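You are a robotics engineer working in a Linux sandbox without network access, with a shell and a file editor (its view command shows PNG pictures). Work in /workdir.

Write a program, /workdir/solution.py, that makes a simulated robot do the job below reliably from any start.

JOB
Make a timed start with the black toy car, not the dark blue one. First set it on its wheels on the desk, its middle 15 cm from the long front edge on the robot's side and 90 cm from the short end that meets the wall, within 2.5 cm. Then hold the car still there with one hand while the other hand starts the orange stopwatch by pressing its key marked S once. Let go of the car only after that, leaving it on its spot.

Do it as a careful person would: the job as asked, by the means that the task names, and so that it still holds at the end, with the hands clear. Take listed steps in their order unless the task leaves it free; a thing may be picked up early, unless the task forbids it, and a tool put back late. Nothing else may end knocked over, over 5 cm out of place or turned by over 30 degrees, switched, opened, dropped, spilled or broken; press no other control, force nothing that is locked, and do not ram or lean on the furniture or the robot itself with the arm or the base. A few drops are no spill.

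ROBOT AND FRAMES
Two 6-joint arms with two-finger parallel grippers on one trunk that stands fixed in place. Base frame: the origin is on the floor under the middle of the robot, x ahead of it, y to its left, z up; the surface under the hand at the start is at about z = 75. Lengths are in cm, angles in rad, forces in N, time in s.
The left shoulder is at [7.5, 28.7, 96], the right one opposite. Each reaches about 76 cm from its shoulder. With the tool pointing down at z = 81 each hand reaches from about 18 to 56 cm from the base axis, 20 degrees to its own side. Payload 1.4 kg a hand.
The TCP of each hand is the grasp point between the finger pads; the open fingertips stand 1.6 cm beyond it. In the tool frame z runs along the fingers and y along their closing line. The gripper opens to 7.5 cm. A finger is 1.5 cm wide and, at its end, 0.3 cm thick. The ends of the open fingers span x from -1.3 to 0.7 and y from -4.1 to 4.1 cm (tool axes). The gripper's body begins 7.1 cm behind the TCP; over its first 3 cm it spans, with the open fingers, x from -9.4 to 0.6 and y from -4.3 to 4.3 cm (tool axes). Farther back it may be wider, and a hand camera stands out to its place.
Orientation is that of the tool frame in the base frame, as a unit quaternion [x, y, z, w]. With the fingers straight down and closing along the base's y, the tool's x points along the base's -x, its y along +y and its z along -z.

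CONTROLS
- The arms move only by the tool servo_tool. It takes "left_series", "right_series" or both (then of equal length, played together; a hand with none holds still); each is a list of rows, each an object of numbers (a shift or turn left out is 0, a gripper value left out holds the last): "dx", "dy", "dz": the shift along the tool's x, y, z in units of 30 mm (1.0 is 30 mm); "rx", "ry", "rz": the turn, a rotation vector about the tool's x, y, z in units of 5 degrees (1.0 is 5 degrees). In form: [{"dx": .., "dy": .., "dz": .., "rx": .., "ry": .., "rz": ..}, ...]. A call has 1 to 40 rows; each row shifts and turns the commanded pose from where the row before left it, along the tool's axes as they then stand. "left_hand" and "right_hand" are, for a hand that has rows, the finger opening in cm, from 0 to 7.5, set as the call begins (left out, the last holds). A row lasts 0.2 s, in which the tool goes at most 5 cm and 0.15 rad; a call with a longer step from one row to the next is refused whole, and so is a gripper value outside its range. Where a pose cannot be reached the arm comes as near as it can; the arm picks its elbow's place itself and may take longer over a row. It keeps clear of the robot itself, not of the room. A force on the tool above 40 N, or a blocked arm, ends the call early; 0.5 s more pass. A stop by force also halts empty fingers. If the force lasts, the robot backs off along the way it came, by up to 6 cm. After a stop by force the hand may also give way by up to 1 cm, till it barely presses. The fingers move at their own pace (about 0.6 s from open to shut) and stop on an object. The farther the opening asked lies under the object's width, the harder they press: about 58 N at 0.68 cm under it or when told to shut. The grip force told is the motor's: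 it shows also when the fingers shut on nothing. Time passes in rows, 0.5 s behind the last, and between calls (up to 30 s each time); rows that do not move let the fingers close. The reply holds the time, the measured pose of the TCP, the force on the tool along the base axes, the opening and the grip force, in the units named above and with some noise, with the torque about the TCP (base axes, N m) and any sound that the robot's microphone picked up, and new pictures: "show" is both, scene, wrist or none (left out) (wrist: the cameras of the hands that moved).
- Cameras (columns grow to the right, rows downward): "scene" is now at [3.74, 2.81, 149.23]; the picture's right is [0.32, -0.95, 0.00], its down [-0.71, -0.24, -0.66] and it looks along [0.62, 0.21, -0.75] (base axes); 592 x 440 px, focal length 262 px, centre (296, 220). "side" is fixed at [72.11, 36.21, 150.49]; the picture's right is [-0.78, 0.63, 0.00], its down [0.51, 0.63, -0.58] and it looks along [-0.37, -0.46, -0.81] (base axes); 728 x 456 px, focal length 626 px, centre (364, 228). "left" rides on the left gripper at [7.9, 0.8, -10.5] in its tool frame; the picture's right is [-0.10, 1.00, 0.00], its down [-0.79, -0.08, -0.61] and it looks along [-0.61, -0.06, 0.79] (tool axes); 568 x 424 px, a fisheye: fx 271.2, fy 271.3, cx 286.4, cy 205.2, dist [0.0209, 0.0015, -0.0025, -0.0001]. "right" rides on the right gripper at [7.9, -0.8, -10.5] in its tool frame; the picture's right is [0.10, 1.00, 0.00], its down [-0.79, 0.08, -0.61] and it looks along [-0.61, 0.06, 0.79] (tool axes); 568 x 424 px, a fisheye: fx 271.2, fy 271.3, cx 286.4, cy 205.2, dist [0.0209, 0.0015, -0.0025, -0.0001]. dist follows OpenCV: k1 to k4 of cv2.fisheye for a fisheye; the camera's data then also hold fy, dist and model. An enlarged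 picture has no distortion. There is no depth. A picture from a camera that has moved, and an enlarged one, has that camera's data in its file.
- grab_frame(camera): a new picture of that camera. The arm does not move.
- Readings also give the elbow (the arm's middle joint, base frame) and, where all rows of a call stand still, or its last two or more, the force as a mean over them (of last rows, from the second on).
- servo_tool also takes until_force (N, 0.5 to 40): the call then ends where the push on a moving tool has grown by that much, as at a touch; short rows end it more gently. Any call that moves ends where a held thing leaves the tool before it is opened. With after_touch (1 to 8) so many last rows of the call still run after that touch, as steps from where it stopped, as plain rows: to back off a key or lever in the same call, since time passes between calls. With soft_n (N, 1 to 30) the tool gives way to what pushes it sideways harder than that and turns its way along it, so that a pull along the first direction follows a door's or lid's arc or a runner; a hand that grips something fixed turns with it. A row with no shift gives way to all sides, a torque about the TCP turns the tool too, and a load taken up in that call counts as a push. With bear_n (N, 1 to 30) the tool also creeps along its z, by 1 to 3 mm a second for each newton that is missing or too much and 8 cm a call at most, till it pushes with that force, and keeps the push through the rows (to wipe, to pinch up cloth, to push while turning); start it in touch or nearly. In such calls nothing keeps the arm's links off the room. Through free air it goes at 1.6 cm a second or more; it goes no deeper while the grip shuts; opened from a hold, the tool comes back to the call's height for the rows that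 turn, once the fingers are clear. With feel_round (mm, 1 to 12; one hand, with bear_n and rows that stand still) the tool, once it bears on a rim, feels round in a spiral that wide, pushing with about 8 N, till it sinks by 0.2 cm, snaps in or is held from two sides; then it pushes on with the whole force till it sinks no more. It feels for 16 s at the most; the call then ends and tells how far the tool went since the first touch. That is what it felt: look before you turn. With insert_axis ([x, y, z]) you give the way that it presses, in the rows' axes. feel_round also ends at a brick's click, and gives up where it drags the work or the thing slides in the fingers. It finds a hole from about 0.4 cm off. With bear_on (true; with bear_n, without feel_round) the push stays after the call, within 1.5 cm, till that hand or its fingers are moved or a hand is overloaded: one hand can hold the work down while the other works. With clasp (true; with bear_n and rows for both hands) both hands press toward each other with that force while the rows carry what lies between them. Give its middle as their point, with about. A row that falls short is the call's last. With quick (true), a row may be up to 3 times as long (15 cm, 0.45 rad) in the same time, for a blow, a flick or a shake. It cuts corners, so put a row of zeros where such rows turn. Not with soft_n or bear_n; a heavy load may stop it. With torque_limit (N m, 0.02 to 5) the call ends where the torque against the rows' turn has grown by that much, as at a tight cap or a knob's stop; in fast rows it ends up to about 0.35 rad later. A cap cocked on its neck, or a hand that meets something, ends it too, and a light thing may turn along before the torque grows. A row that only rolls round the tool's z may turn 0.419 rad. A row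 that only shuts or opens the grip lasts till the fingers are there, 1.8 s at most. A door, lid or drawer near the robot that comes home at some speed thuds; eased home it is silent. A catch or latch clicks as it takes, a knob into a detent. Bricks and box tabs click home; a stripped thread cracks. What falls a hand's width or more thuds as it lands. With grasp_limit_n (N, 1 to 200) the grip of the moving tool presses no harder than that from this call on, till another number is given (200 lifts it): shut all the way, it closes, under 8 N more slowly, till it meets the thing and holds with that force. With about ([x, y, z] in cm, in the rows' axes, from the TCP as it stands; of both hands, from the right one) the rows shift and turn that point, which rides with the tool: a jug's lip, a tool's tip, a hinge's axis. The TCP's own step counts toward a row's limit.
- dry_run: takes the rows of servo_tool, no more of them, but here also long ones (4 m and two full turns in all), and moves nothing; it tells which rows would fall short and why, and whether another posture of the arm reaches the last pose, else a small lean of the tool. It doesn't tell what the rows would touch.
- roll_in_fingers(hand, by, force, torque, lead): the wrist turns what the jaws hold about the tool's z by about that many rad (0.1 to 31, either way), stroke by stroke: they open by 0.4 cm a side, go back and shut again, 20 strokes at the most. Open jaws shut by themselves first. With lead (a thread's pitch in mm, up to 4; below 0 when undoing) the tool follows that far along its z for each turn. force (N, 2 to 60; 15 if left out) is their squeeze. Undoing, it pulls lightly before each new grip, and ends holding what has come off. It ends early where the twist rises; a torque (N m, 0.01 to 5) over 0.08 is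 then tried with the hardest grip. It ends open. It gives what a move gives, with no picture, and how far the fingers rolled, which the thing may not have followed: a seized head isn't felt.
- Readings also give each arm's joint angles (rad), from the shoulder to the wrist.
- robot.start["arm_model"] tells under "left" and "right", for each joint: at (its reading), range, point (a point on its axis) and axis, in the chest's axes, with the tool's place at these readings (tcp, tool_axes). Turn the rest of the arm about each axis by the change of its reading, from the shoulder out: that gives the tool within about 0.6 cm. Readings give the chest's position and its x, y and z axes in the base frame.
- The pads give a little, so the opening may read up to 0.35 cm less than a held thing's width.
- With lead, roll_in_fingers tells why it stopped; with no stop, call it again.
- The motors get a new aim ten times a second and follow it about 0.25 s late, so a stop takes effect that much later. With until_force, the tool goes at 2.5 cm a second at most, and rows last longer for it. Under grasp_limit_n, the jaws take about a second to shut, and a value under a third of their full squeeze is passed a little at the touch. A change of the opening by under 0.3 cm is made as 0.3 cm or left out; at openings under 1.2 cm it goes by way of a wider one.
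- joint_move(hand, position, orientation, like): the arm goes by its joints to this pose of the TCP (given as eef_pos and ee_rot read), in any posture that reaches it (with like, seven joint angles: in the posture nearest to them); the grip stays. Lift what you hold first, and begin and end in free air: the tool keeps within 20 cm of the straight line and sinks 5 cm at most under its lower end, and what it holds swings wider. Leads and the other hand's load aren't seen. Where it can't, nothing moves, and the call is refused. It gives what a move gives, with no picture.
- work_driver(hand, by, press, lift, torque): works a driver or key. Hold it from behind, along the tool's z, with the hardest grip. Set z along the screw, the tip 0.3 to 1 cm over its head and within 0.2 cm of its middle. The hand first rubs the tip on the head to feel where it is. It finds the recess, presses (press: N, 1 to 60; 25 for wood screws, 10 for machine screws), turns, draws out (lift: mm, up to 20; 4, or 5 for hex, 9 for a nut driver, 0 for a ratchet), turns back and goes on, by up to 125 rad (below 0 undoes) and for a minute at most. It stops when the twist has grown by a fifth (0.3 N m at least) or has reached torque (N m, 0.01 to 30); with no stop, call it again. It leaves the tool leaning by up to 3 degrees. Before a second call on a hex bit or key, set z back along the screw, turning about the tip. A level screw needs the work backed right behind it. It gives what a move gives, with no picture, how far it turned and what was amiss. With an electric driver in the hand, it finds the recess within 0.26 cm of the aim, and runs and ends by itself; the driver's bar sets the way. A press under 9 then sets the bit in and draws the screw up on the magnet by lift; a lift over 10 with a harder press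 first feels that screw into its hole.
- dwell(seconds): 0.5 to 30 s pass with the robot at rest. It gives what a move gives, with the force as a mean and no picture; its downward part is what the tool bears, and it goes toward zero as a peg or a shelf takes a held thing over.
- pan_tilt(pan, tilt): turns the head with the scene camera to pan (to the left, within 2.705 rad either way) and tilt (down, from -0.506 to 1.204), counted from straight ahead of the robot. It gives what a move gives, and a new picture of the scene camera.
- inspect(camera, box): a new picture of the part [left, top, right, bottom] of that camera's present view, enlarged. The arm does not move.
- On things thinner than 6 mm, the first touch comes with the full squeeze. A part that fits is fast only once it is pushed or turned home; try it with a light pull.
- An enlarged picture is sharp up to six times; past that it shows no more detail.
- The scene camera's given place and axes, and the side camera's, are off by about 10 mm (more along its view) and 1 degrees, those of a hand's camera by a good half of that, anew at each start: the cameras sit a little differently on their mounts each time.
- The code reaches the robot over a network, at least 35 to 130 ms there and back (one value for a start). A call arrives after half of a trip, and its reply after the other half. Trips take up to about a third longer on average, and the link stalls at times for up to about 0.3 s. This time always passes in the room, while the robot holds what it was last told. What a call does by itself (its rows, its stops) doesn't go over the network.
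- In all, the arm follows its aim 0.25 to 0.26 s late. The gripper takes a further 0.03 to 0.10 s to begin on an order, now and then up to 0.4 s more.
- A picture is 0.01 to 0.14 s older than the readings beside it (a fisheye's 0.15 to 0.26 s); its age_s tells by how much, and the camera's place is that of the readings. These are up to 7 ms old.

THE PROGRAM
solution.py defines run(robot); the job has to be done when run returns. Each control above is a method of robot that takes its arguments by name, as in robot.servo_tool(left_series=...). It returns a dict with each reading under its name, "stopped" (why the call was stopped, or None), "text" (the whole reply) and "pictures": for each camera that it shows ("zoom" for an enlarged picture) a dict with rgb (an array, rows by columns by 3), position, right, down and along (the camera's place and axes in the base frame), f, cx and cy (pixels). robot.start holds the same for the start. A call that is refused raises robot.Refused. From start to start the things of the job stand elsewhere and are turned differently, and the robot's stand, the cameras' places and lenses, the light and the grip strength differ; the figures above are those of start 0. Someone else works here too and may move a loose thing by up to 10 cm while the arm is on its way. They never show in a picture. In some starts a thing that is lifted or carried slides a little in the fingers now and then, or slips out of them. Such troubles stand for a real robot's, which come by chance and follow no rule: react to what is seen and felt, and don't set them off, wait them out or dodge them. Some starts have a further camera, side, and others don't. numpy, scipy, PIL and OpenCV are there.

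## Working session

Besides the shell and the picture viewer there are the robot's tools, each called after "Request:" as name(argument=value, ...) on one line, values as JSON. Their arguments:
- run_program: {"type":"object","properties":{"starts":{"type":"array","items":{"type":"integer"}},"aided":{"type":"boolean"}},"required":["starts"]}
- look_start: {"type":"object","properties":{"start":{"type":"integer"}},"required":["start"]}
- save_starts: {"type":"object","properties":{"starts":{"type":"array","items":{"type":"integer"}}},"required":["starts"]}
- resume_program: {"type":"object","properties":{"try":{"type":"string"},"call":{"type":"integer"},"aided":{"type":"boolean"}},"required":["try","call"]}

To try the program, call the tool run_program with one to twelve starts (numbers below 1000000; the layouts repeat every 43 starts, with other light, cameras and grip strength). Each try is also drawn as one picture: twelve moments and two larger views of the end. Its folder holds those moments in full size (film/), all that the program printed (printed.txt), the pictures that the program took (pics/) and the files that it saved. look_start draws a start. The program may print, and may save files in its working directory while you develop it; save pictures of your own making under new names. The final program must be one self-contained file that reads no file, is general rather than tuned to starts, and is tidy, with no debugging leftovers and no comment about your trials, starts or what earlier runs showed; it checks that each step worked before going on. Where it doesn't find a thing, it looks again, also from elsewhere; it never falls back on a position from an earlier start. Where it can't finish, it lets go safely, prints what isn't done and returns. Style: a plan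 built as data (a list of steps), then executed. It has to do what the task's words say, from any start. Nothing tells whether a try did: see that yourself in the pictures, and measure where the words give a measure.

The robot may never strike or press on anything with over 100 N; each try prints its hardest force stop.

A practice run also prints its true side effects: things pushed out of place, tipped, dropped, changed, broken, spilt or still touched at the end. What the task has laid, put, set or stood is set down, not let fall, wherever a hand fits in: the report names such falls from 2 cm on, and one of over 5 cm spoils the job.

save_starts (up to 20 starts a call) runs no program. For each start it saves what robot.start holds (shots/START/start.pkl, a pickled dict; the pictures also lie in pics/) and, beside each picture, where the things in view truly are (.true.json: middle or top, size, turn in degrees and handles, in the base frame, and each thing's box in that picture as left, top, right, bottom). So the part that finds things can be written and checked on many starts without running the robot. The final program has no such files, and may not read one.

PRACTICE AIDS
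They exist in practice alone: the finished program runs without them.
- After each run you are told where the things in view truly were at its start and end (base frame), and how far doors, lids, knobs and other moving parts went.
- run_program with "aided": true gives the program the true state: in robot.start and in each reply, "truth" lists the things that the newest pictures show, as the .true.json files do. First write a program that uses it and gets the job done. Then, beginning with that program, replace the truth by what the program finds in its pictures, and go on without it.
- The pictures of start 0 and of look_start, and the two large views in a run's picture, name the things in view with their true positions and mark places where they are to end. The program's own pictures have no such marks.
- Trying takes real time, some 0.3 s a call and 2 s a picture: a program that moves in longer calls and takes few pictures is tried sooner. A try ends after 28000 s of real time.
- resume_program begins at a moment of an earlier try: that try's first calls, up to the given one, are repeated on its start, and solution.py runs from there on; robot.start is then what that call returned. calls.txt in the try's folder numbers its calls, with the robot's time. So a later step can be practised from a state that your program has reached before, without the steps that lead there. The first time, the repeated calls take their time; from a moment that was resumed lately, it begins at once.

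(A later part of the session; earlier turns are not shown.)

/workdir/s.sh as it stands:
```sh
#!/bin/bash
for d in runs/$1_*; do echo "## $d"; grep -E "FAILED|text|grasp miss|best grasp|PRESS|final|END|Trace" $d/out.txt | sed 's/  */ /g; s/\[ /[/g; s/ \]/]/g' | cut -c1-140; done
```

View /workdir/runs/012_start14/film.png

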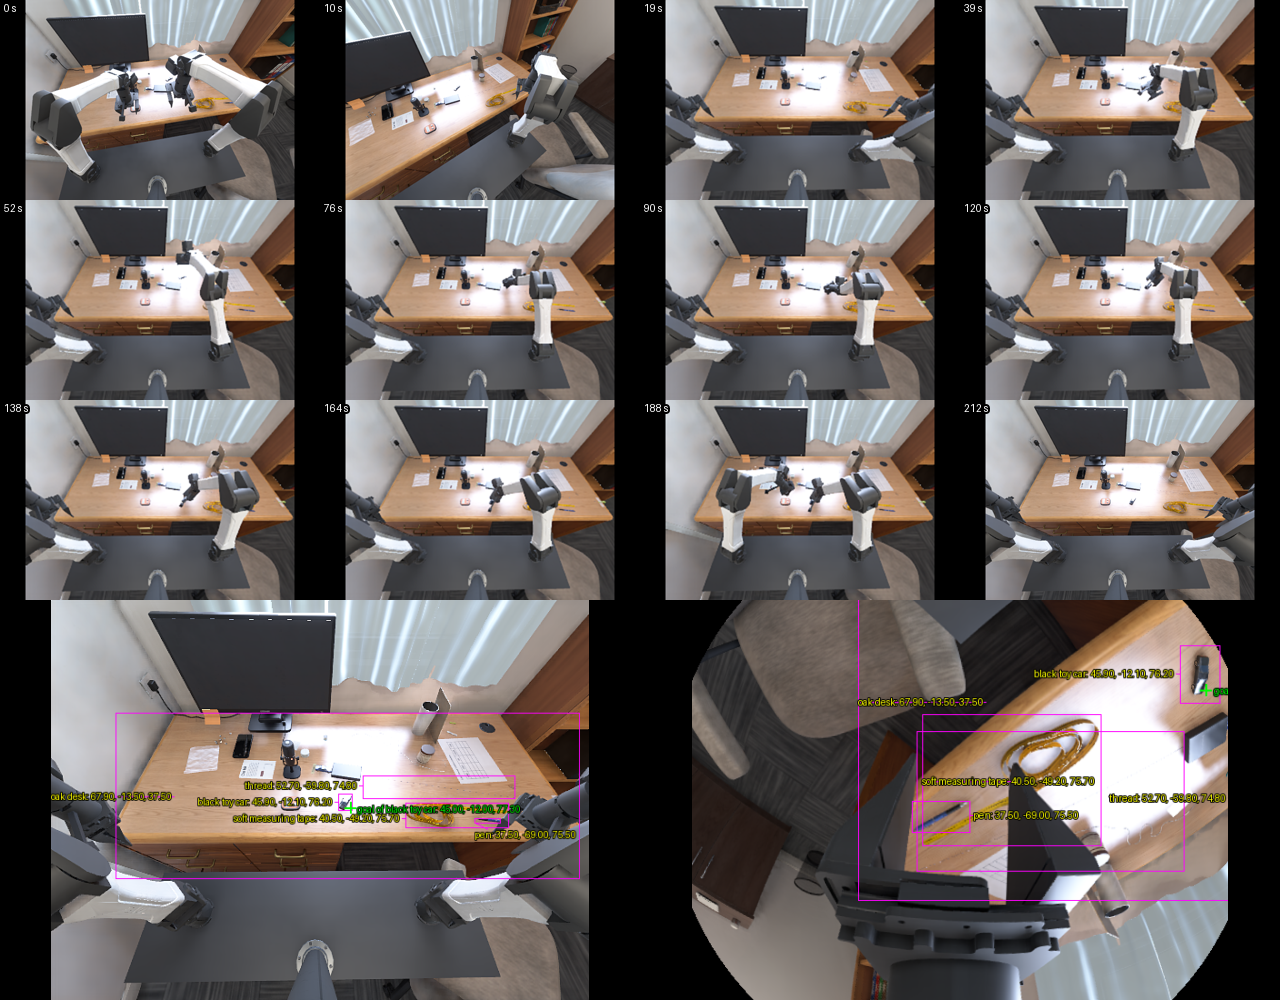

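Request:
run_program(starts=[0,1,2,3,4,5,6,8,9,10], aided=true)

```text
start 0: the program ran to its end; ended at 220 s after 122 calls; force stops 0; side effects: none; picture: runs/013_start0/film.png
truly, at the start (base frame, cm): black toy car middle [68.5, -5.1, 76.2], turned -62.0 degrees; oak desk middle [62.9, -8.5, 37.5], turned 0.0 degrees; stopwatch start-stop key middle [41.2, 13.2, 76.8], slid to -0.0 (shut 0.0, open 0.2); stopwatch reset key middle [38.8, 13.2, 76.8], slid to -0.0 (shut 0.0, open 0.2); portable drive middle [56.2, -8.7, 76.1], turned 79.0 degrees; stopwatch middle [40.0, 15.0, 75.8], turned 0.0 degrees; microphone mute key middle [56.8, 15.5, 92.5], slid to -0.0 (shut 0.0, open 0.2); soft measuring tape middle [35.5, -44.2, 75.7], its own corners [[32.2, -43.9, 75.1], [35.4, -73.0, 75.0], [36.9, -73.2, 75.0], [32.2, -43.9, 76.7]], 57% lying open; blue toy car middle [58.1, 1.3, 76.2], turned -101.0 degrees; microphone head middle [56.8, 15.5, 87.0], turned to -0.0 degrees (shut 0.0, open 35.0); desk microphone middle [56.8, 15.5, 80.0], turned 0.0 degrees; clay tub lid middle [64.3, -45.0, 81.4], turned 0.0 degrees; clay tub middle [64.3, -45.0, 78.3], turned 0.0 degrees; clear wrapper middle [74.9, -18.4, 75.0], its own corners [[73.2, -23.3, 75.0], [79.0, -21.7, 75.0], [76.7, -13.5, 75.0], [70.9, -15.2, 75.0]], 100% lying open; top right desk drawer middle [47.3, 15.5, 61.4], slid to 0.0 (shut 0.0, open 40.0); thread middle [47.6, -54.8, 74.8]
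truly, at the end (base frame, cm): black toy car middle [40.3, -7.0, 76.2], turned -31.0 degrees; oak desk middle [62.9, -8.5, 37.5], turned 0.0 degrees; stopwatch start-stop key middle [41.2, 13.2, 76.8], slid to -0.0 (shut 0.0, open 0.2); soft measuring tape middle [35.5, -44.2, 75.7], its own corners [[32.2, -43.9, 75.1], [35.4, -73.0, 75.0], [36.9, -73.2, 75.0], [32.2, -43.9, 76.7]], 57% lying open; pen middle [32.5, -64.0, 75.5], turned 82.0 degrees; thread middle [47.6, -54.8, 74.8]; stopwatch middle [40.0, 15.0, 75.8], turned 0.0 degrees; stopwatch reset key middle [38.8, 13.2, 76.8], slid to -0.0 (shut 0.0, open 0.2)
truly, parts that move: stopwatch start-stop key slides from 0 (shut) to 2 (open) mm: -0 at the start, -0 to 1.5 on the way, -0 at the end; stopwatch reset key slides from 0 (shut) to 2 (open) mm: -0 at the start, -0 to -0 on the way, -0 at the end; microphone mute key slides from 0 (shut) to 2 (open) mm: -0 at the start, -0 to -0 on the way, -0 at the end; microphone head turns from 0 (shut) to 35 (open) degrees: -0 at the start, -0 to -0 on the way, -0 at the end; top right desk drawer slides from 0 (shut) to 400 (open) mm: 0 at the start, 0 to 0 on the way, 0 at the end; top left desk drawer slides from 0 (shut) to 400 (open) mm: 0 at the start, 0 to 0 on the way, 0 at the end; monitor power key slides from 0 (shut) to 2 (open) mm: -0 at the start, -0 to -0 on the way, -0 at the end; monitor screen turns from 0 (shut) to 15 (open) degrees: -0 at the start, -0 to -0 on the way, -0 at the end
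The car stands on its spot and the stopwatch runs.

start 1: the program ran to its end; ended at 227 s after 119 calls; force stops 0; side effects: none; picture: runs/013_start1/film.png
truly, at the start (base frame, cm): black toy car middle [67.6, -10.9, 76.2], turned -62.0 degrees; oak desk middle [62.9, -18.5, 37.5], turned 0.0 degrees; stopwatch start-stop key middle [41.2, 3.2, 76.8], slid to -0.0 (shut 0.0, open 0.2); stopwatch reset key middle [38.8, 3.2, 76.8], slid to -0.0 (shut 0.0, open 0.2); stopwatch middle [40.0, 5.0, 75.8], turned 0.0 degrees; microphone mute key middle [56.8, 5.5, 92.5], slid to -0.0 (shut 0.0, open 0.2); microphone head middle [56.8, 5.5, 87.0], turned to -0.0 degrees (shut 0.0, open 35.0); portable drive middle [56.2, -18.7, 76.1], turned 79.0 degrees; desk microphone middle [56.8, 5.5, 80.0], turned 0.0 degrees; kit leaflet middle [58.6, 21.0, 75.1], its own corners [[53.0, 13.9, 75.0], [63.5, 13.3, 75.1], [64.2, 28.1, 75.0], [53.7, 28.7, 75.0]], 100% lying open; blue toy car middle [58.1, -8.7, 76.2], turned -101.0 degrees; soft measuring tape middle [35.5, -54.2, 75.7], its own corners [[32.2, -53.9, 75.1], [35.4, -83.0, 75.0], [36.9, -83.2, 75.0], [32.2, -53.9, 76.7]], 57% lying open; top right desk drawer middle [47.3, 5.5, 61.4], slid to 0.0 (shut 0.0, open 40.0); white bottle cap middle [67.5, 0.0, 76.0], turned 0.0 degrees; microphone cord middle [71.8, 9.5, 78.1]; clay tub lid middle [64.3, -55.0, 81.4], turned 0.0 degrees
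truly, at the end (base frame, cm): black toy car middle [40.7, -16.7, 76.2], turned -18.0 degrees; oak desk middle [62.9, -18.5, 37.5], turned 0.0 degrees; stopwatch start-stop key middle [41.2, 3.2, 76.8], slid to -0.0 (shut 0.0, open 0.2); soft measuring tape middle [35.5, -54.2, 75.7], its own corners [[32.2, -53.9, 75.1], [35.4, -83.0, 75.0], [36.9, -83.2, 75.0], [32.2, -53.9, 76.7]], 57% lying open; pen middle [32.5, -74.0, 75.5], turned 82.0 degrees; thread middle [47.6, -64.8, 74.8]; black car rear right wheel middle [38.3, -16.9, 75.6], turned to 1642.6 degrees (shut 0.0, open 360.0); black car front right wheel middle [42.6, -18.4, 75.6], turned to 1608.7 degrees (shut 0.0, open 360.0); black car rear left wheel middle [38.9, -15.0, 75.6], turned to 1701.0 degrees (shut 0.0, open 360.0)
truly, parts that move: stopwatch start-stop key slides from 0 (shut) to 2 (open) mm: -0 at the start, -0 to 1.5 on the way, -0 at the end; stopwatch reset key slides from 0 (shut) to 2 (open) mm: -0 at the start, -0 to -0 on the way, -0 at the end; microphone mute key slides from 0 (shut) to 2 (open) mm: -0 at the start, -0 to -0 on the way, -0 at the end; microphone head turns from 0 (shut) to 35 (open) degrees: -0 at the start, -0 to -0 on the way, -0 at the end; top right desk drawer slides from 0 (shut) to 400 (open) mm: 0 at the start, 0 to 0 on the way, 0 at the end; phone home key slides from 0 (shut) to 2 (open) mm: -0 at the start, -0 to -0 on the way, -0 at the end; monitor screen turns from 0 (shut) to 15 (open) degrees: -0 at the start, -0 to -0 on the way, -0 at the end; black car front right wheel turns from 0 (shut) to 360 (open) degrees: 0 at the start, 0 to 1760.2 on the way, 1608.7 at the end
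The car stands on its spot and the stopwatch runs.

start 2: the program ran to its end; ended at 231 s after 125 calls; force stops 0; side effects: none; picture: runs/013_start2/film.png
truly, at the start (base frame, cm): black toy car middle [70.4, -5.9, 76.2], turned -62.0 degrees; oak desk middle [62.9, -13.5, 37.5], turned 0.0 degrees; stopwatch start-stop key middle [41.2, 8.2, 76.8], slid to -0.0 (shut 0.0, open 0.2); stopwatch reset key middle [38.8, 8.2, 76.8], slid to -0.0 (shut 0.0, open 0.2); stopwatch middle [40.0, 10.0, 75.8], turned 0.0 degrees; microphone mute key middle [56.8, 10.5, 92.5], slid to -0.0 (shut 0.0, open 0.2); microphone head middle [56.8, 10.5, 87.0], turned to -0.0 degrees (shut 0.0, open 35.0); portable drive middle [56.2, -13.7, 76.1], turned 79.0 degrees; desk microphone middle [56.8, 10.5, 80.0], turned 0.0 degrees; blue car front left wheel middle [58.6, -6.2, 75.6], turned to 2.1 degrees (shut 0.0, open 360.0); blue toy car middle [58.1, -3.7, 76.2], turned -101.0 degrees; blue car rear left wheel middle [59.5, -1.7, 75.6], turned to 2.1 degrees (shut 0.0, open 360.0); top right desk drawer middle [47.3, 10.5, 61.4], slid to 0.0 (shut 0.0, open 40.0); kit leaflet middle [58.6, 26.0, 75.1], its own corners [[53.0, 18.9, 75.0], [63.5, 18.3, 75.1], [64.2, 33.1, 75.0], [53.7, 33.7, 75.0]], 100% lying open; soft measuring tape middle [35.5, -49.2, 75.7], its own corners [[32.2, -48.9, 75.1], [35.4, -78.0, 75.0], [36.9, -78.2, 75.0], [32.2, -48.9, 76.7]], 57% lying open; white bottle cap middle [67.5, 5.0, 76.0], turned 0.0 degrees
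truly, at the end (base frame, cm): black toy car middle [41.1, -12.0, 76.2], turned -40.0 degrees; oak desk middle [62.9, -13.5, 37.5], turned 0.0 degrees; stopwatch start-stop key middle [41.2, 8.2, 76.8], slid to -0.0 (shut 0.0, open 0.2); soft measuring tape middle [35.5, -49.2, 75.7], its own corners [[32.2, -48.9, 75.1], [35.4, -78.0, 75.0], [36.9, -78.2, 75.0], [32.2, -48.9, 76.7]], 57% lying open; pen middle [32.5, -69.0, 75.5], turned 82.0 degrees; thread middle [47.6, -59.8, 74.8]
truly, parts that move: stopwatch start-stop key slides from 0 (shut) to 2 (open) mm: -0 at the start, -0 to 1.5 on the way, -0 at the end; stopwatch reset key slides from 0 (shut) to 2 (open) mm: -0 at the start, -0 to -0 on the way, -0 at the end; microphone mute key slides from 0 (shut) to 2 (open) mm: -0 at the start, -0 to -0 on the way, -0 at the end; microphone head turns from 0 (shut) to 35 (open) degrees: -0 at the start, -0 to -0 on the way, -0 at the end; blue car front left wheel turns from 0 (shut) to 360 (open) degrees: 2.1 at the start, 2.1 to 2.1 on the way, 2.1 at the end; blue car rear left wheel turns from 0 (shut) to 360 (open) degrees: 2.1 at the start, 2.1 to 2.1 on the way, 2.1 at the end; top right desk drawer slides from 0 (shut) to 400 (open) mm: 0 at the start, 0 to 0 on the way, 0 at the end; monitor screen turns from 0 (shut) to 15 (open) degrees: -0 at the start, -0 to -0 on the way, -0 at the end
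The car stands on its spot and the stopwatch runs.

start 3: the program ran to its end; ended at 148 s after 82 calls; force stops 0; side effects: none; picture: runs/013_start3/film.png
truly, at the start (base frame, cm): black toy car middle [62.1, -30.0, 76.2], turned -62.0 degrees; oak desk middle [62.9, -13.5, 37.5], turned 0.0 degrees; stopwatch start-stop key middle [41.2, 8.2, 76.8], slid to -0.0 (shut 0.0, open 0.2); stopwatch reset key middle [38.8, 8.2, 76.8], slid to -0.0 (shut 0.0, open 0.2); stopwatch middle [40.0, 10.0, 75.8], turned 0.0 degrees; portable drive middle [56.2, -13.7, 76.1], turned 79.0 degrees; soft measuring tape middle [35.5, -49.2, 75.7], its own corners [[32.2, -48.9, 75.1], [35.4, -78.0, 75.0], [36.9, -78.2, 75.0], [32.2, -48.9, 76.7]], 57% lying open; microphone mute key middle [56.8, 10.5, 92.5], slid to -0.0 (shut 0.0, open 0.2); black car rear left wheel middle [61.9, -27.5, 75.6], turned to 0.0 degrees (shut 0.0, open 360.0); microphone head middle [56.8, 10.5, 87.0], turned to -0.0 degrees (shut 0.0, open 35.0); blue car front left wheel middle [58.6, -6.2, 75.6], turned to 2.1 degrees (shut 0.0, open 360.0); black car front left wheel middle [64.1, -31.6, 75.6], turned to 0.0 degrees (shut 0.0, open 360.0); blue toy car middle [58.1, -3.7, 76.2], turned -101.0 degrees; blue car rear left wheel middle [59.5, -1.7, 75.6], turned to 2.1 degrees (shut 0.0, open 360.0); desk microphone middle [56.8, 10.5, 80.0], turned 0.0 degrees; clay tub lid middle [64.3, -50.0, 81.4], turned 0.0 degrees
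truly, at the end (base frame, cm): black toy car middle [41.0, -11.1, 76.2], turned -31.0 degrees; oak desk middle [62.9, -13.5, 37.5], turned 0.0 degrees; stopwatch start-stop key middle [41.2, 8.2, 76.8], slid to -0.0 (shut 0.0, open 0.2); soft measuring tape middle [35.5, -49.2, 75.7], its own corners [[32.2, -48.9, 75.1], [35.4, -78.0, 75.0], [36.9, -78.2, 75.0], [32.2, -48.9, 76.7]], 57% lying open; pen middle [32.5, -69.0, 75.5], turned 82.0 degrees; thread middle [47.6, -59.8, 74.8]
truly, parts that move: stopwatch start-stop key slides from 0 (shut) to 2 (open) mm: -0 at the start, -0 to 1.1 on the way, -0 at the end; stopwatch reset key slides from 0 (shut) to 2 (open) mm: -0 at the start, -0 to -0 on the way, -0 at the end; microphone mute key slides from 0 (shut) to 2 (open) mm: -0 at the start, -0 to -0 on the way, -0 at the end; black car rear left wheel turns from 0 (shut) to 360 (open) degrees: 0 at the start, 0 to 86.7 on the way, 86.6 at the end; microphone head turns from 0 (shut) to 35 (open) degrees: -0 at the start, -0 to -0 on the way, -0 at the end; blue car front left wheel turns from 0 (shut) to 360 (open) degrees: 2.1 at the start, 2.1 to 2.1 on the way, 2.1 at the end; black car front left wheel turns from 0 (shut) to 360 (open) degrees: 0 at the start, 0 to 79.8 on the way, 79.8 at the end; blue car rear left wheel turns from 0 (shut) to 360 (open) degrees: 2.1 at the start, 2.1 to 2.1 on the way, 2.1 at the end
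The car stands on its spot and the stopwatch runs.

start 4: the program ran to its end; ended at 203 s after 112 calls; force stops 0; side effects: none; picture: runs/013_start4/film.png
truly, at the start (base frame, cm): black toy car middle [65.7, -7.7, 76.2], turned -62.0 degrees; oak desk middle [62.9, -13.5, 37.5], turned 0.0 degrees; stopwatch start-stop key middle [41.2, 8.2, 76.8], slid to -0.0 (shut 0.0, open 0.2); stopwatch reset key middle [38.8, 8.2, 76.8], slid to -0.0 (shut 0.0, open 0.2); stopwatch middle [40.0, 10.0, 75.8], turned 0.0 degrees; microphone mute key middle [56.8, 10.5, 92.5], slid to -0.0 (shut 0.0, open 0.2); microphone head middle [56.8, 10.5, 87.0], turned to -0.0 degrees (shut 0.0, open 35.0); desk microphone middle [56.8, 10.5, 80.0], turned 0.0 degrees; kit leaflet middle [58.6, 26.0, 75.1], its own corners [[53.0, 18.9, 75.0], [63.5, 18.3, 75.1], [64.2, 33.1, 75.0], [53.7, 33.7, 75.0]], 100% lying open; portable drive middle [56.2, -13.7, 76.1], turned 79.0 degrees; top right desk drawer middle [47.3, 10.5, 61.4], slid to 0.0 (shut 0.0, open 40.0); soft measuring tape middle [35.5, -49.2, 75.7], its own corners [[32.2, -48.9, 75.1], [35.4, -78.0, 75.0], [36.9, -78.2, 75.0], [32.2, -48.9, 76.7]], 57% lying open; blue toy car middle [58.1, -3.7, 76.2], turned -101.0 degrees; blue car rear left wheel middle [59.5, -1.7, 75.6], turned to 2.1 degrees (shut 0.0, open 360.0); blue car front left wheel middle [58.6, -6.2, 75.6], turned to 2.1 degrees (shut 0.0, open 360.0); white bottle cap middle [67.5, 5.0, 76.0], turned 0.0 degrees
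truly, at the end (base frame, cm): black toy car middle [40.4, -11.4, 76.2], turned -41.0 degrees; oak desk middle [62.9, -13.5, 37.5], turned 0.0 degrees; stopwatch start-stop key middle [41.2, 8.2, 76.8], slid to -0.0 (shut 0.0, open 0.2); soft measuring tape middle [35.5, -49.2, 75.7], its own corners [[32.2, -48.9, 75.1], [35.4, -78.0, 75.0], [36.9, -78.2, 75.0], [32.2, -48.9, 76.7]], 57% lying open; pen middle [32.5, -69.0, 75.5], turned 82.0 degrees; thread middle [47.6, -59.8, 74.8]; black car front right wheel middle [41.5, -13.7, 75.6], turned to 1411.3 degrees (shut 0.0, open 360.0)
truly, parts that move: stopwatch start-stop key slides from 0 (shut) to 2 (open) mm: -0 at the start, -0 to 1.4 on the way, -0 at the end; stopwatch reset key slides from 0 (shut) to 2 (open) mm: -0 at the start, -0 to -0 on the way, -0 at the end; microphone mute key slides from 0 (shut) to 2 (open) mm: -0 at the start, -0 to -0 on the way, -0 at the end; microphone head turns from 0 (shut) to 35 (open) degrees: -0 at the start, -0 to -0 on the way, -0 at the end; top right desk drawer slides from 0 (shut) to 400 (open) mm: 0 at the start, 0 to 0 on the way, 0 at the end; blue car rear left wheel turns from 0 (shut) to 360 (open) degrees: 2.1 at the start, 2.1 to 2.1 on the way, 2.1 at the end; blue car front left wheel turns from 0 (shut) to 360 (open) degrees: 2.1 at the start, 2.1 to 2.1 on the way, 2.1 at the end; top left desk drawer slides from 0 (shut) to 400 (open) mm: 0 at the start, 0 to 0 on the way, 0 at the end
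The car stands on its spot and the stopwatch runs.

start 5: the program ran to its end; ended at 207 s after 115 calls; force stops 0; side effects: none; picture: runs/013_start5/film.png
truly, at the start (base frame, cm): black toy car middle [74.7, -12.2, 76.2], turned -62.0 degrees; oak desk middle [62.9, -13.5, 37.5], turned 0.0 degrees; stopwatch start-stop key middle [41.2, 8.2, 76.8], slid to -0.0 (shut 0.0, open 0.2); stopwatch reset key middle [38.8, 8.2, 76.8], slid to -0.0 (shut 0.0, open 0.2); stopwatch middle [40.0, 10.0, 75.8], turned 0.0 degrees; microphone mute key middle [56.8, 10.5, 92.5], slid to -0.0 (shut 0.0, open 0.2); microphone head middle [56.8, 10.5, 87.0], turned to -0.0 degrees (shut 0.0, open 35.0); desk microphone middle [56.8, 10.5, 80.0], turned 0.0 degrees; portable drive middle [56.2, -13.7, 76.1], turned 79.0 degrees; blue toy car middle [58.1, -3.7, 76.2], turned -101.0 degrees; kit leaflet middle [58.6, 26.0, 75.1], its own corners [[53.0, 18.9, 75.0], [63.5, 18.3, 75.1], [64.2, 33.1, 75.0], [53.7, 33.7, 75.0]], 100% lying open; top right desk drawer middle [47.3, 10.5, 61.4], slid to 0.0 (shut 0.0, open 40.0); white bottle cap middle [67.5, 5.0, 76.0], turned 0.0 degrees; soft measuring tape middle [35.5, -49.2, 75.7], its own corners [[32.2, -48.9, 75.1], [35.4, -78.0, 75.0], [36.9, -78.2, 75.0], [32.2, -48.9, 76.7]], 57% lying open; microphone cord middle [71.8, 14.5, 78.1]
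truly, at the end (base frame, cm): black toy car middle [41.2, -11.4, 76.2], turned -41.0 degrees; oak desk middle [62.9, -13.5, 37.5], turned 0.0 degrees; stopwatch start-stop key middle [41.2, 8.2, 76.8], slid to -0.0 (shut 0.0, open 0.2); soft measuring tape middle [35.5, -49.2, 75.7], its own corners [[32.2, -48.9, 75.1], [35.4, -78.0, 75.0], [36.9, -78.2, 75.0], [32.2, -48.9, 76.7]], 57% lying open; pen middle [32.5, -69.0, 75.5], turned 82.0 degrees; thread middle [47.6, -59.8, 74.8]
truly, parts that move: stopwatch start-stop key slides from 0 (shut) to 2 (open) mm: -0 at the start, -0 to 1.5 on the way, -0 at the end; stopwatch reset key slides from 0 (shut) to 2 (open) mm: -0 at the start, -0 to -0 on the way, -0 at the end; microphone mute key slides from 0 (shut) to 2 (open) mm: -0 at the start, -0 to -0 on the way, -0 at the end; microphone head turns from 0 (shut) to 35 (open) degrees: -0 at the start, -0 to -0 on the way, -0 at the end; top right desk drawer slides from 0 (shut) to 400 (open) mm: 0 at the start, 0 to 0 on the way, 0 at the end; top left desk drawer slides from 0 (shut) to 400 (open) mm: 0 at the start, 0 to 0 on the way, 0 at the end; black car rear right wheel turns from 0 (shut) to 360 (open) degrees: 0 at the start, 0 to 1101.8 on the way, 1092.4 at the end; black car front right wheel turns from 0 (shut) to 360 (open) degrees: 0 at the start, 0 to 1138.8 on the way, 1133.9 at the end
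The car stands on its spot and the stopwatch runs.

start 6: the program ran to its end; ended at 254 s after 145 calls; force stops 0; side effects: none; picture: runs/013_start6/film.png
truly, at the start (base frame, cm): black toy car middle [63.1, -28.4, 76.2], turned -62.0 degrees; oak desk middle [62.9, -13.5, 37.5], turned 0.0 degrees; stopwatch start-stop key middle [41.2, 8.2, 76.8], slid to -0.0 (shut 0.0, open 0.2); stopwatch reset key middle [38.8, 8.2, 76.8], slid to -0.0 (shut 0.0, open 0.2); stopwatch middle [40.0, 10.0, 75.8], turned 0.0 degrees; microphone mute key middle [56.8, 10.5, 92.5], slid to -0.0 (shut 0.0, open 0.2); soft measuring tape middle [35.5, -49.2, 75.7], its own corners [[32.2, -48.9, 75.1], [35.4, -78.0, 75.0], [36.9, -78.2, 75.0], [32.2, -48.9, 76.7]], 57% lying open; microphone head middle [56.8, 10.5, 87.0], turned to -0.0 degrees (shut 0.0, open 35.0); portable drive middle [56.2, -13.7, 76.1], turned 79.0 degrees; desk microphone middle [56.8, 10.5, 80.0], turned 0.0 degrees; blue toy car middle [58.1, -3.7, 76.2], turned -101.0 degrees; top right desk drawer middle [47.3, 10.5, 61.4], slid to 0.0 (shut 0.0, open 40.0); clay tub lid middle [64.3, -50.0, 81.4], turned 0.0 degrees; thread middle [47.6, -59.8, 74.8]; kit leaflet middle [58.6, 26.0, 75.1], its own corners [[53.0, 18.9, 75.0], [63.5, 18.3, 75.1], [64.2, 33.1, 75.0], [53.7, 33.7, 75.0]], 100% lying open; clay tub middle [64.3, -50.0, 78.3], turned 0.0 degrees
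truly, at the end (base frame, cm): black toy car middle [40.4, -12.9, 76.2], turned -10.0 degrees; oak desk middle [62.9, -13.5, 37.5], turned 0.0 degrees; stopwatch start-stop key middle [41.2, 8.2, 76.8], slid to -0.0 (shut 0.0, open 0.2); soft measuring tape middle [35.5, -49.2, 75.7], its own corners [[32.2, -48.9, 75.1], [35.4, -78.0, 75.0], [36.9, -78.2, 75.0], [32.2, -48.9, 76.7]], 57% lying open; pen middle [32.5, -69.0, 75.5], turned 82.0 degrees; thread middle [47.6, -59.8, 74.8]; black car rear right wheel middle [38.1, -13.5, 75.6], turned to 163.8 degrees (shut 0.0, open 360.0)
truly, parts that move: stopwatch start-stop key slides from 0 (shut) to 2 (open) mm: -0 at the start, -0 to 1.5 on the way, -0 at the end; stopwatch reset key slides from 0 (shut) to 2 (open) mm: -0 at the start, -0 to -0 on the way, -0 at the end; microphone mute key slides from 0 (shut) to 2 (open) mm: -0 at the start, -0 to -0 on the way, -0 at the end; microphone head turns from 0 (shut) to 35 (open) degrees: -0 at the start, -0 to -0 on the way, -0 at the end; top right desk drawer slides from 0 (shut) to 400 (open) mm: 0 at the start, 0 to 0 on the way, 0 at the end; top left desk drawer slides from 0 (shut) to 400 (open) mm: 0 at the start, 0 to 0 on the way, 0 at the end; black car front right wheel turns from 0 (shut) to 360 (open) degrees: 0 at the start, 0 to 364 on the way, 364 at the end; monitor power key slides from 0 (shut) to 2 (open) mm: -0 at the start, -0 to -0 on the way, -0 at the end
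Could not carry the car to its spot: the right arm stopped in row 8 (right hand): the held thing left the tool; the commanded pose is now the measured one.
The car stands on its spot and the stopwatch runs.

start 8: the program ran to its end; ended at 184 s after 100 calls; force stops 0; side effects: none; picture: runs/013_start8/film.png
truly, at the start (base frame, cm): black toy car middle [67.3, -32.9, 76.2], turned -62.0 degrees; oak desk middle [62.9, -18.5, 37.5], turned 0.0 degrees; stopwatch start-stop key middle [41.2, 3.2, 76.8], slid to -0.0 (shut 0.0, open 0.2); stopwatch reset key middle [38.8, 3.2, 76.8], slid to -0.0 (shut 0.0, open 0.2); stopwatch middle [40.0, 5.0, 75.8], turned 0.0 degrees; microphone mute key middle [56.8, 5.5, 92.5], slid to -0.0 (shut 0.0, open 0.2); microphone head middle [56.8, 5.5, 87.0], turned to -0.0 degrees (shut 0.0, open 35.0); desk microphone middle [56.8, 5.5, 80.0], turned 0.0 degrees; blue toy car middle [58.1, -8.7, 76.2], turned -101.0 degrees; top right desk drawer middle [47.3, 5.5, 61.4], slid to 0.0 (shut 0.0, open 40.0); kit leaflet middle [58.6, 21.0, 75.1], its own corners [[53.0, 13.9, 75.0], [63.5, 13.3, 75.1], [64.2, 28.1, 75.0], [53.7, 28.7, 75.0]], 100% lying open; portable drive middle [56.2, -18.7, 76.1], turned 79.0 degrees; soft measuring tape middle [35.5, -54.2, 75.7], its own corners [[32.2, -53.9, 75.1], [35.4, -83.0, 75.0], [36.9, -83.2, 75.0], [32.2, -53.9, 76.7]], 57% lying open; white bottle cap middle [67.5, 0.0, 76.0], turned 0.0 degrees; microphone cord middle [71.8, 9.5, 78.1]; black car rear left wheel middle [67.1, -30.4, 75.6], turned to 0.0 degrees (shut 0.0, open 360.0)
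truly, at the end (base frame, cm): black toy car middle [40.5, -16.5, 76.2], turned -29.0 degrees; oak desk middle [62.9, -18.5, 37.5], turned 0.0 degrees; stopwatch start-stop key middle [41.2, 3.2, 76.8], slid to -0.0 (shut 0.0, open 0.2); soft measuring tape middle [35.5, -54.2, 75.7], its own corners [[32.2, -53.9, 75.1], [35.4, -83.0, 75.0], [36.9, -83.2, 75.0], [32.2, -53.9, 76.7]], 57% lying open; pen middle [32.5, -74.0, 75.5], turned 82.0 degrees; thread middle [47.6, -64.8, 74.8]; black car rear right wheel middle [38.0, -16.3, 75.6], turned to -277.5 degrees (shut 0.0, open 360.0); black car front right wheel middle [42.1, -18.5, 75.6], turned to -266.6 degrees (shut 0.0, open 360.0); black car rear left wheel middle [39.0, -14.5, 75.6], turned to -292.3 degrees (shut 0.0, open 360.0); black car front left wheel middle [43.0, -16.8, 75.6], turned to -299.0 degrees (shut 0.0, open 360.0)
truly, parts that move: stopwatch start-stop key slides from 0 (shut) to 2 (open) mm: -0 at the start, -0 to 1.2 on the way, -0 at the end; stopwatch reset key slides from 0 (shut) to 2 (open) mm: -0 at the start, -0 to -0 on the way, -0 at the end; microphone mute key slides from 0 (shut) to 2 (open) mm: -0 at the start, -0 to -0 on the way, -0 at the end; microphone head turns from 0 (shut) to 35 (open) degrees: -0 at the start, -0 to -0 on the way, -0 at the end; top right desk drawer slides from 0 (shut) to 400 (open) mm: 0 at the start, 0 to 0 on the way, 0 at the end; black car rear left wheel turns from 0 (shut) to 360 (open) degrees: 0 at the start, -324.5 to 7.5 on the way, -292.3 at the end; black car front left wheel turns from 0 (shut) to 360 (open) degrees: 0 at the start, -337.5 to 7.5 on the way, -299 at the end; black car front right wheel turns from 0 (shut) to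 360 (open) degrees: 0 at the start, -310.5 to 7.5 on the way, -266.6 at the end
The car stands on its spot and the stopwatch runs.

start 9: the program ran to its end; ended at 182 s after 98 calls; force stops 0; side effects: none; picture: runs/013_start9/film.png
truly, at the start (base frame, cm): black toy car middle [63.0, -26.8, 76.2], turned -62.0 degrees; oak desk middle [62.9, -13.5, 37.5], turned 0.0 degrees; stopwatch start-stop key middle [41.2, 8.2, 76.8], slid to -0.0 (shut 0.0, open 0.2); stopwatch reset key middle [38.8, 8.2, 76.8], slid to -0.0 (shut 0.0, open 0.2); stopwatch middle [40.0, 10.0, 75.8], turned 0.0 degrees; microphone mute key middle [56.8, 10.5, 92.5], slid to -0.0 (shut 0.0, open 0.2); microphone head middle [56.8, 10.5, 87.0], turned to -0.0 degrees (shut 0.0, open 35.0); soft measuring tape middle [35.5, -49.2, 75.7], its own corners [[32.2, -48.9, 75.1], [35.4, -78.0, 75.0], [36.9, -78.2, 75.0], [32.2, -48.9, 76.7]], 57% lying open; portable drive middle [56.2, -13.7, 76.1], turned 79.0 degrees; desk microphone middle [56.8, 10.5, 80.0], turned 0.0 degrees; blue toy car middle [58.1, -3.7, 76.2], turned -101.0 degrees; top right desk drawer middle [47.3, 10.5, 61.4], slid to 0.0 (shut 0.0, open 40.0); kit leaflet middle [58.6, 26.0, 75.1], its own corners [[53.0, 18.9, 75.0], [63.5, 18.3, 75.1], [64.2, 33.1, 75.0], [53.7, 33.7, 75.0]], 100% lying open; white bottle cap middle [67.5, 5.0, 76.0], turned 0.0 degrees; thread middle [47.6, -59.8, 74.8]; clay tub lid middle [64.3, -50.0, 81.4], turned 0.0 degrees
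truly, at the end (base frame, cm): black toy car middle [40.2, -11.3, 76.2], turned -31.0 degrees; oak desk middle [62.9, -13.5, 37.5], turned 0.0 degrees; stopwatch start-stop key middle [41.2, 8.2, 76.8], slid to -0.0 (shut 0.0, open 0.2); soft measuring tape middle [35.5, -49.2, 75.7], its own corners [[32.2, -48.9, 75.1], [35.4, -78.0, 75.0], [36.9, -78.2, 75.0], [32.2, -48.9, 76.7]], 57% lying open; pen middle [32.5, -69.0, 75.5], turned 82.0 degrees; thread middle [47.6, -59.8, 74.8]
truly, parts that move: stopwatch start-stop key slides from 0 (shut) to 2 (open) mm: -0 at the start, -0 to 1.5 on the way, -0 at the end; stopwatch reset key slides from 0 (shut) to 2 (open) mm: -0 at the start, -0 to -0 on the way, -0 at the end; microphone mute key slides from 0 (shut) to 2 (open) mm: -0 at the start, -0 to -0 on the way, -0 at the end; microphone head turns from 0 (shut) to 35 (open) degrees: -0 at the start, -0 to -0 on the way, -0 at the end; top right desk drawer slides from 0 (shut) to 400 (open) mm: 0 at the start, 0 to 0 on the way, 0 at the end; top left desk drawer slides from 0 (shut) to 400 (open) mm: 0 at the start, 0 to 0 on the way, 0 at the end; black car front right wheel turns from 0 (shut) to 360 (open) degrees: 0 at the start, 0 to 7.6 on the way, 5.8 at the end; monitor power key slides from 0 (shut) to 2 (open) mm: -0 at the start, -0 to -0 on the way, -0 at the end
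The car stands on its spot and the stopwatch runs.

start 10: the program ran to its end; ended at 365 s after 220 calls; force stops 0; side effects: none; picture: runs/013_start10/film.png
truly, at the start (base frame, cm): black toy car middle [67.2, -29.0, 76.2], turned -62.0 degrees; oak desk middle [62.9, -18.5, 37.5], turned 0.0 degrees; stopwatch start-stop key middle [41.2, 3.2, 76.8], slid to -0.0 (shut 0.0, open 0.2); stopwatch reset key middle [38.8, 3.2, 76.8], slid to -0.0 (shut 0.0, open 0.2); portable drive middle [56.2, -18.7, 76.1], turned 79.0 degrees; stopwatch middle [40.0, 5.0, 75.8], turned 0.0 degrees; blue car front right wheel middle [56.6, -10.8, 75.6], turned to 2.1 degrees (shut 0.0, open 360.0); microphone mute key middle [56.8, 5.5, 92.5], slid to -0.0 (shut 0.0, open 0.2); blue toy car middle [58.1, -8.7, 76.2], turned -101.0 degrees; microphone head middle [56.8, 5.5, 87.0], turned to -0.0 degrees (shut 0.0, open 35.0); soft measuring tape middle [35.5, -54.2, 75.7], its own corners [[32.2, -53.9, 75.1], [35.4, -83.0, 75.0], [36.9, -83.2, 75.0], [32.2, -53.9, 76.7]], 57% lying open; blue car rear right wheel middle [57.5, -6.3, 75.6], turned to 2.1 degrees (shut 0.0, open 360.0); desk microphone middle [56.8, 5.5, 80.0], turned 0.0 degrees; clay tub lid middle [64.3, -55.0, 81.4], turned 0.0 degrees; clear wrapper middle [74.9, -28.4, 75.0], its own corners [[73.2, -33.3, 75.0], [79.0, -31.7, 75.0], [76.7, -23.5, 75.0], [70.9, -25.2, 75.0]], 100% lying open; clay tub middle [64.3, -55.0, 78.3], turned 0.0 degrees
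truly, at the end (base frame, cm): black toy car middle [40.8, -16.9, 76.2], turned -10.0 degrees; oak desk middle [62.9, -18.5, 37.5], turned 0.0 degrees; stopwatch start-stop key middle [41.2, 3.2, 76.8], slid to -0.0 (shut 0.0, open 0.2); soft measuring tape middle [35.5, -54.2, 75.7], its own corners [[32.2, -53.9, 75.1], [35.4, -83.0, 75.0], [36.9, -83.2, 75.0], [32.2, -53.9, 76.7]], 57% lying open; pen middle [32.5, -74.0, 75.5], turned 82.0 degrees; black car rear right wheel middle [38.4, -17.5, 75.6], turned to -25.5 degrees (shut 0.0, open 360.0); thread middle [47.6, -64.8, 74.8]; black car rear left wheel middle [38.7, -15.5, 75.6], turned to 45.1 degrees (shut 0.0, open 360.0); black car front right wheel middle [42.9, -18.3, 75.6], turned to -6.7 degrees (shut 0.0, open 360.0); black car front left wheel middle [43.3, -16.3, 75.6], turned to -33.0 degrees (shut 0.0, open 360.0)
truly, parts that move: stopwatch start-stop key slides from 0 (shut) to 2 (open) mm: -0 at the start, -0 to 1.5 on the way, -0 at the end; stopwatch reset key slides from 0 (shut) to 2 (open) mm: -0 at the start, -0 to -0 on the way, -0 at the end; blue car front right wheel turns from 0 (shut) to 360 (open) degrees: 2.1 at the start, 2.1 to 2.1 on the way, 2.1 at the end; microphone mute key slides from 0 (shut) to 2 (open) mm: -0 at the start, -0 to -0 on the way, -0 at the end; microphone head turns from 0 (shut) to 35 (open) degrees: -0 at the start, -0 to -0 on the way, -0 at the end; blue car rear right wheel turns from 0 (shut) to 360 (open) degrees: 2.1 at the start, 2.1 to 2.1 on the way, 2.1 at the end; top right desk drawer slides from 0 (shut) to 400 (open) mm: 0 at the start, 0 to 0 on the way, 0 at the end; monitor power key slides from 0 (shut) to 2 (open) mm: -0 at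 the start, -0 to -0 on the way, -0 at the end
Could not hold the car still on its spot: the car is not standing on its spot.
Could not set the car on its wheels and hold it: the car is not standing on its spot.
The car stands on its spot and the stopwatch runs.
```

```bash
cd /workdir && sed -i 's/FAILED|text|/FAILED|/' s.sh && ./s.sh 013 | sed -E 's/([0-9]\.[0-9]{2})[0-9]+/\1/g'; grep -h text runs/013_*/out.txt | sort | uniq -c
```

```text
## runs/013_start0
 best grasp [118.22 0. -10.] 2.21
 best grasp [117.76 -10. -12.] 2.80
 grasp miss [-0.53 -0.03 -0.52] 1.51
 grasp miss [-0.52 -0.01 0.2] 1.51
PRESS 1.0 click 0.15
final [15.5 90.22] 0.93
END 220.4 122
## runs/013_start1
 best grasp [-54.2 10. 10.] 2.15
 best grasp [-54.28 10. 12.] 1.20
 grasp miss [0.14 0.02 -0.04] 1.50
PRESS 1.0 click 0.15
final [15.81 89.88] 0.97
END 226.7 119
## runs/013_start10
 best grasp [-42.38 20. 10.] 2.60
 best grasp [-43.31 20. 4.] 2.44
 grasp miss [0.31 0.05 -0.12] 1.18
FAILED the car is not standing on its spot
 best grasp [-10.02 20. 0.] 18.30
 best grasp [-11.72 20. 0.] 19.16
 grasp miss [-0.52 -0.24 -0.29] 0.97
 grasp miss [-0.52 -0.24 0.06] 0.97
FAILED the car is not standing on its spot
 best grasp [-8.85 20. 0.] 17.78
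 best grasp [-11.29 20. 0.] 18.86
 grasp miss [-0.66 -0.2 -0.44] 0.97
 grasp miss [-0.67 -0.2 0.09] 0.97
PRESS 1.0 click 0.15
final [16.05 89.88] 0.98
END 364.9 220
## runs/013_start2
 best grasp [112.45 -10. -10.] 2.51
 best grasp [111.11 -10. -12.] 1.98
 grasp miss [-0.16 0.01 -0.3] 1.51
 grasp miss [-0.18 0.11 0.01] 1.51
PRESS 1.0 click 0.15
final [16.31 90.43] 0.94
END 230.7 125
## runs/013_start3
 best grasp [117.47 -10. -8.] 2.31
 best grasp [118.74 -10. -6.] 2.99
 grasp miss [-0.07 0.2 0.13] 1.20
PRESS 1.0 click 0.11
final [16.24 89.32] 0.99
END 147.6 82
## runs/013_start4
 best grasp [123.03 0. -6.] 1.72
 best grasp [122.91 0. -2.] 2.13
 grasp miss [-0.24 0.06 -0.41] 0.85
 grasp miss [-0.08 0.13 0.31] 0.85
PRESS 1.0 click 0.14
final [15.46 89.63] 0.93
END 202.5 112
## runs/013_start5
 best grasp [118.92 0. -10.] 2.31
 best grasp [117.72 0. -8.] 2.14
 grasp miss [-0.18 0.16 -0.31] 1.17
 grasp miss [-0.26 0.15 -0.03] 1.17
PRESS 1.0 click 0.15
final [16.5 89.66] 0.99
END 206.9 115
## runs/013_start6
 best grasp [116.75 -10. -8.] 2.77
 best grasp [116.45 -10. -6.] 2.22
 grasp miss [-0.37 0.04 -0.16] 1.20
FAILED the right arm stopped in row 8 (right hand): the held thing left the tool; the commanded pose is now the measured one
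 best grasp [-40.48 10. 4.] 2.97
 best grasp [-39.5 10. 4.] 2.36
 grasp miss [-0.19 0.02 -0.35] 1.08
 grasp miss [-0.04 -0.02 0.07] 1.08
PRESS 1.0 click 0.15
final [15.51 90.5] 0.98
END 254.0 145
## runs/013_start8
 best grasp [-58.81 10. 12.] 0.70
 best grasp [-59.13 10. 12.] 1.14
 grasp miss [-0.15 0.21 -0.3] 1.50
 grasp miss [-0.21 0.15 -0.03] 1.50
PRESS 1.0 click 0.12
final [15.81 89.67] 0.99
END 183.4 100
## runs/013_start9
 best grasp [118.65 0. -8.] 2.21
 best grasp [118.54 0. -6.] 2.96
 grasp miss [-0.18 0.04 -0.22] 1.07
PRESS 1.0 click 0.15
final [15.48 89.52] 0.98
END 182.2 98
     10    text None ['heard: click']
      1    text stopped in row 8 (right hand): the held thing left the tool; the commanded pose is now the measured one ['stopped in row 8 (right hand): the held thing left the tool; the commanded pose is now the measured one']
```

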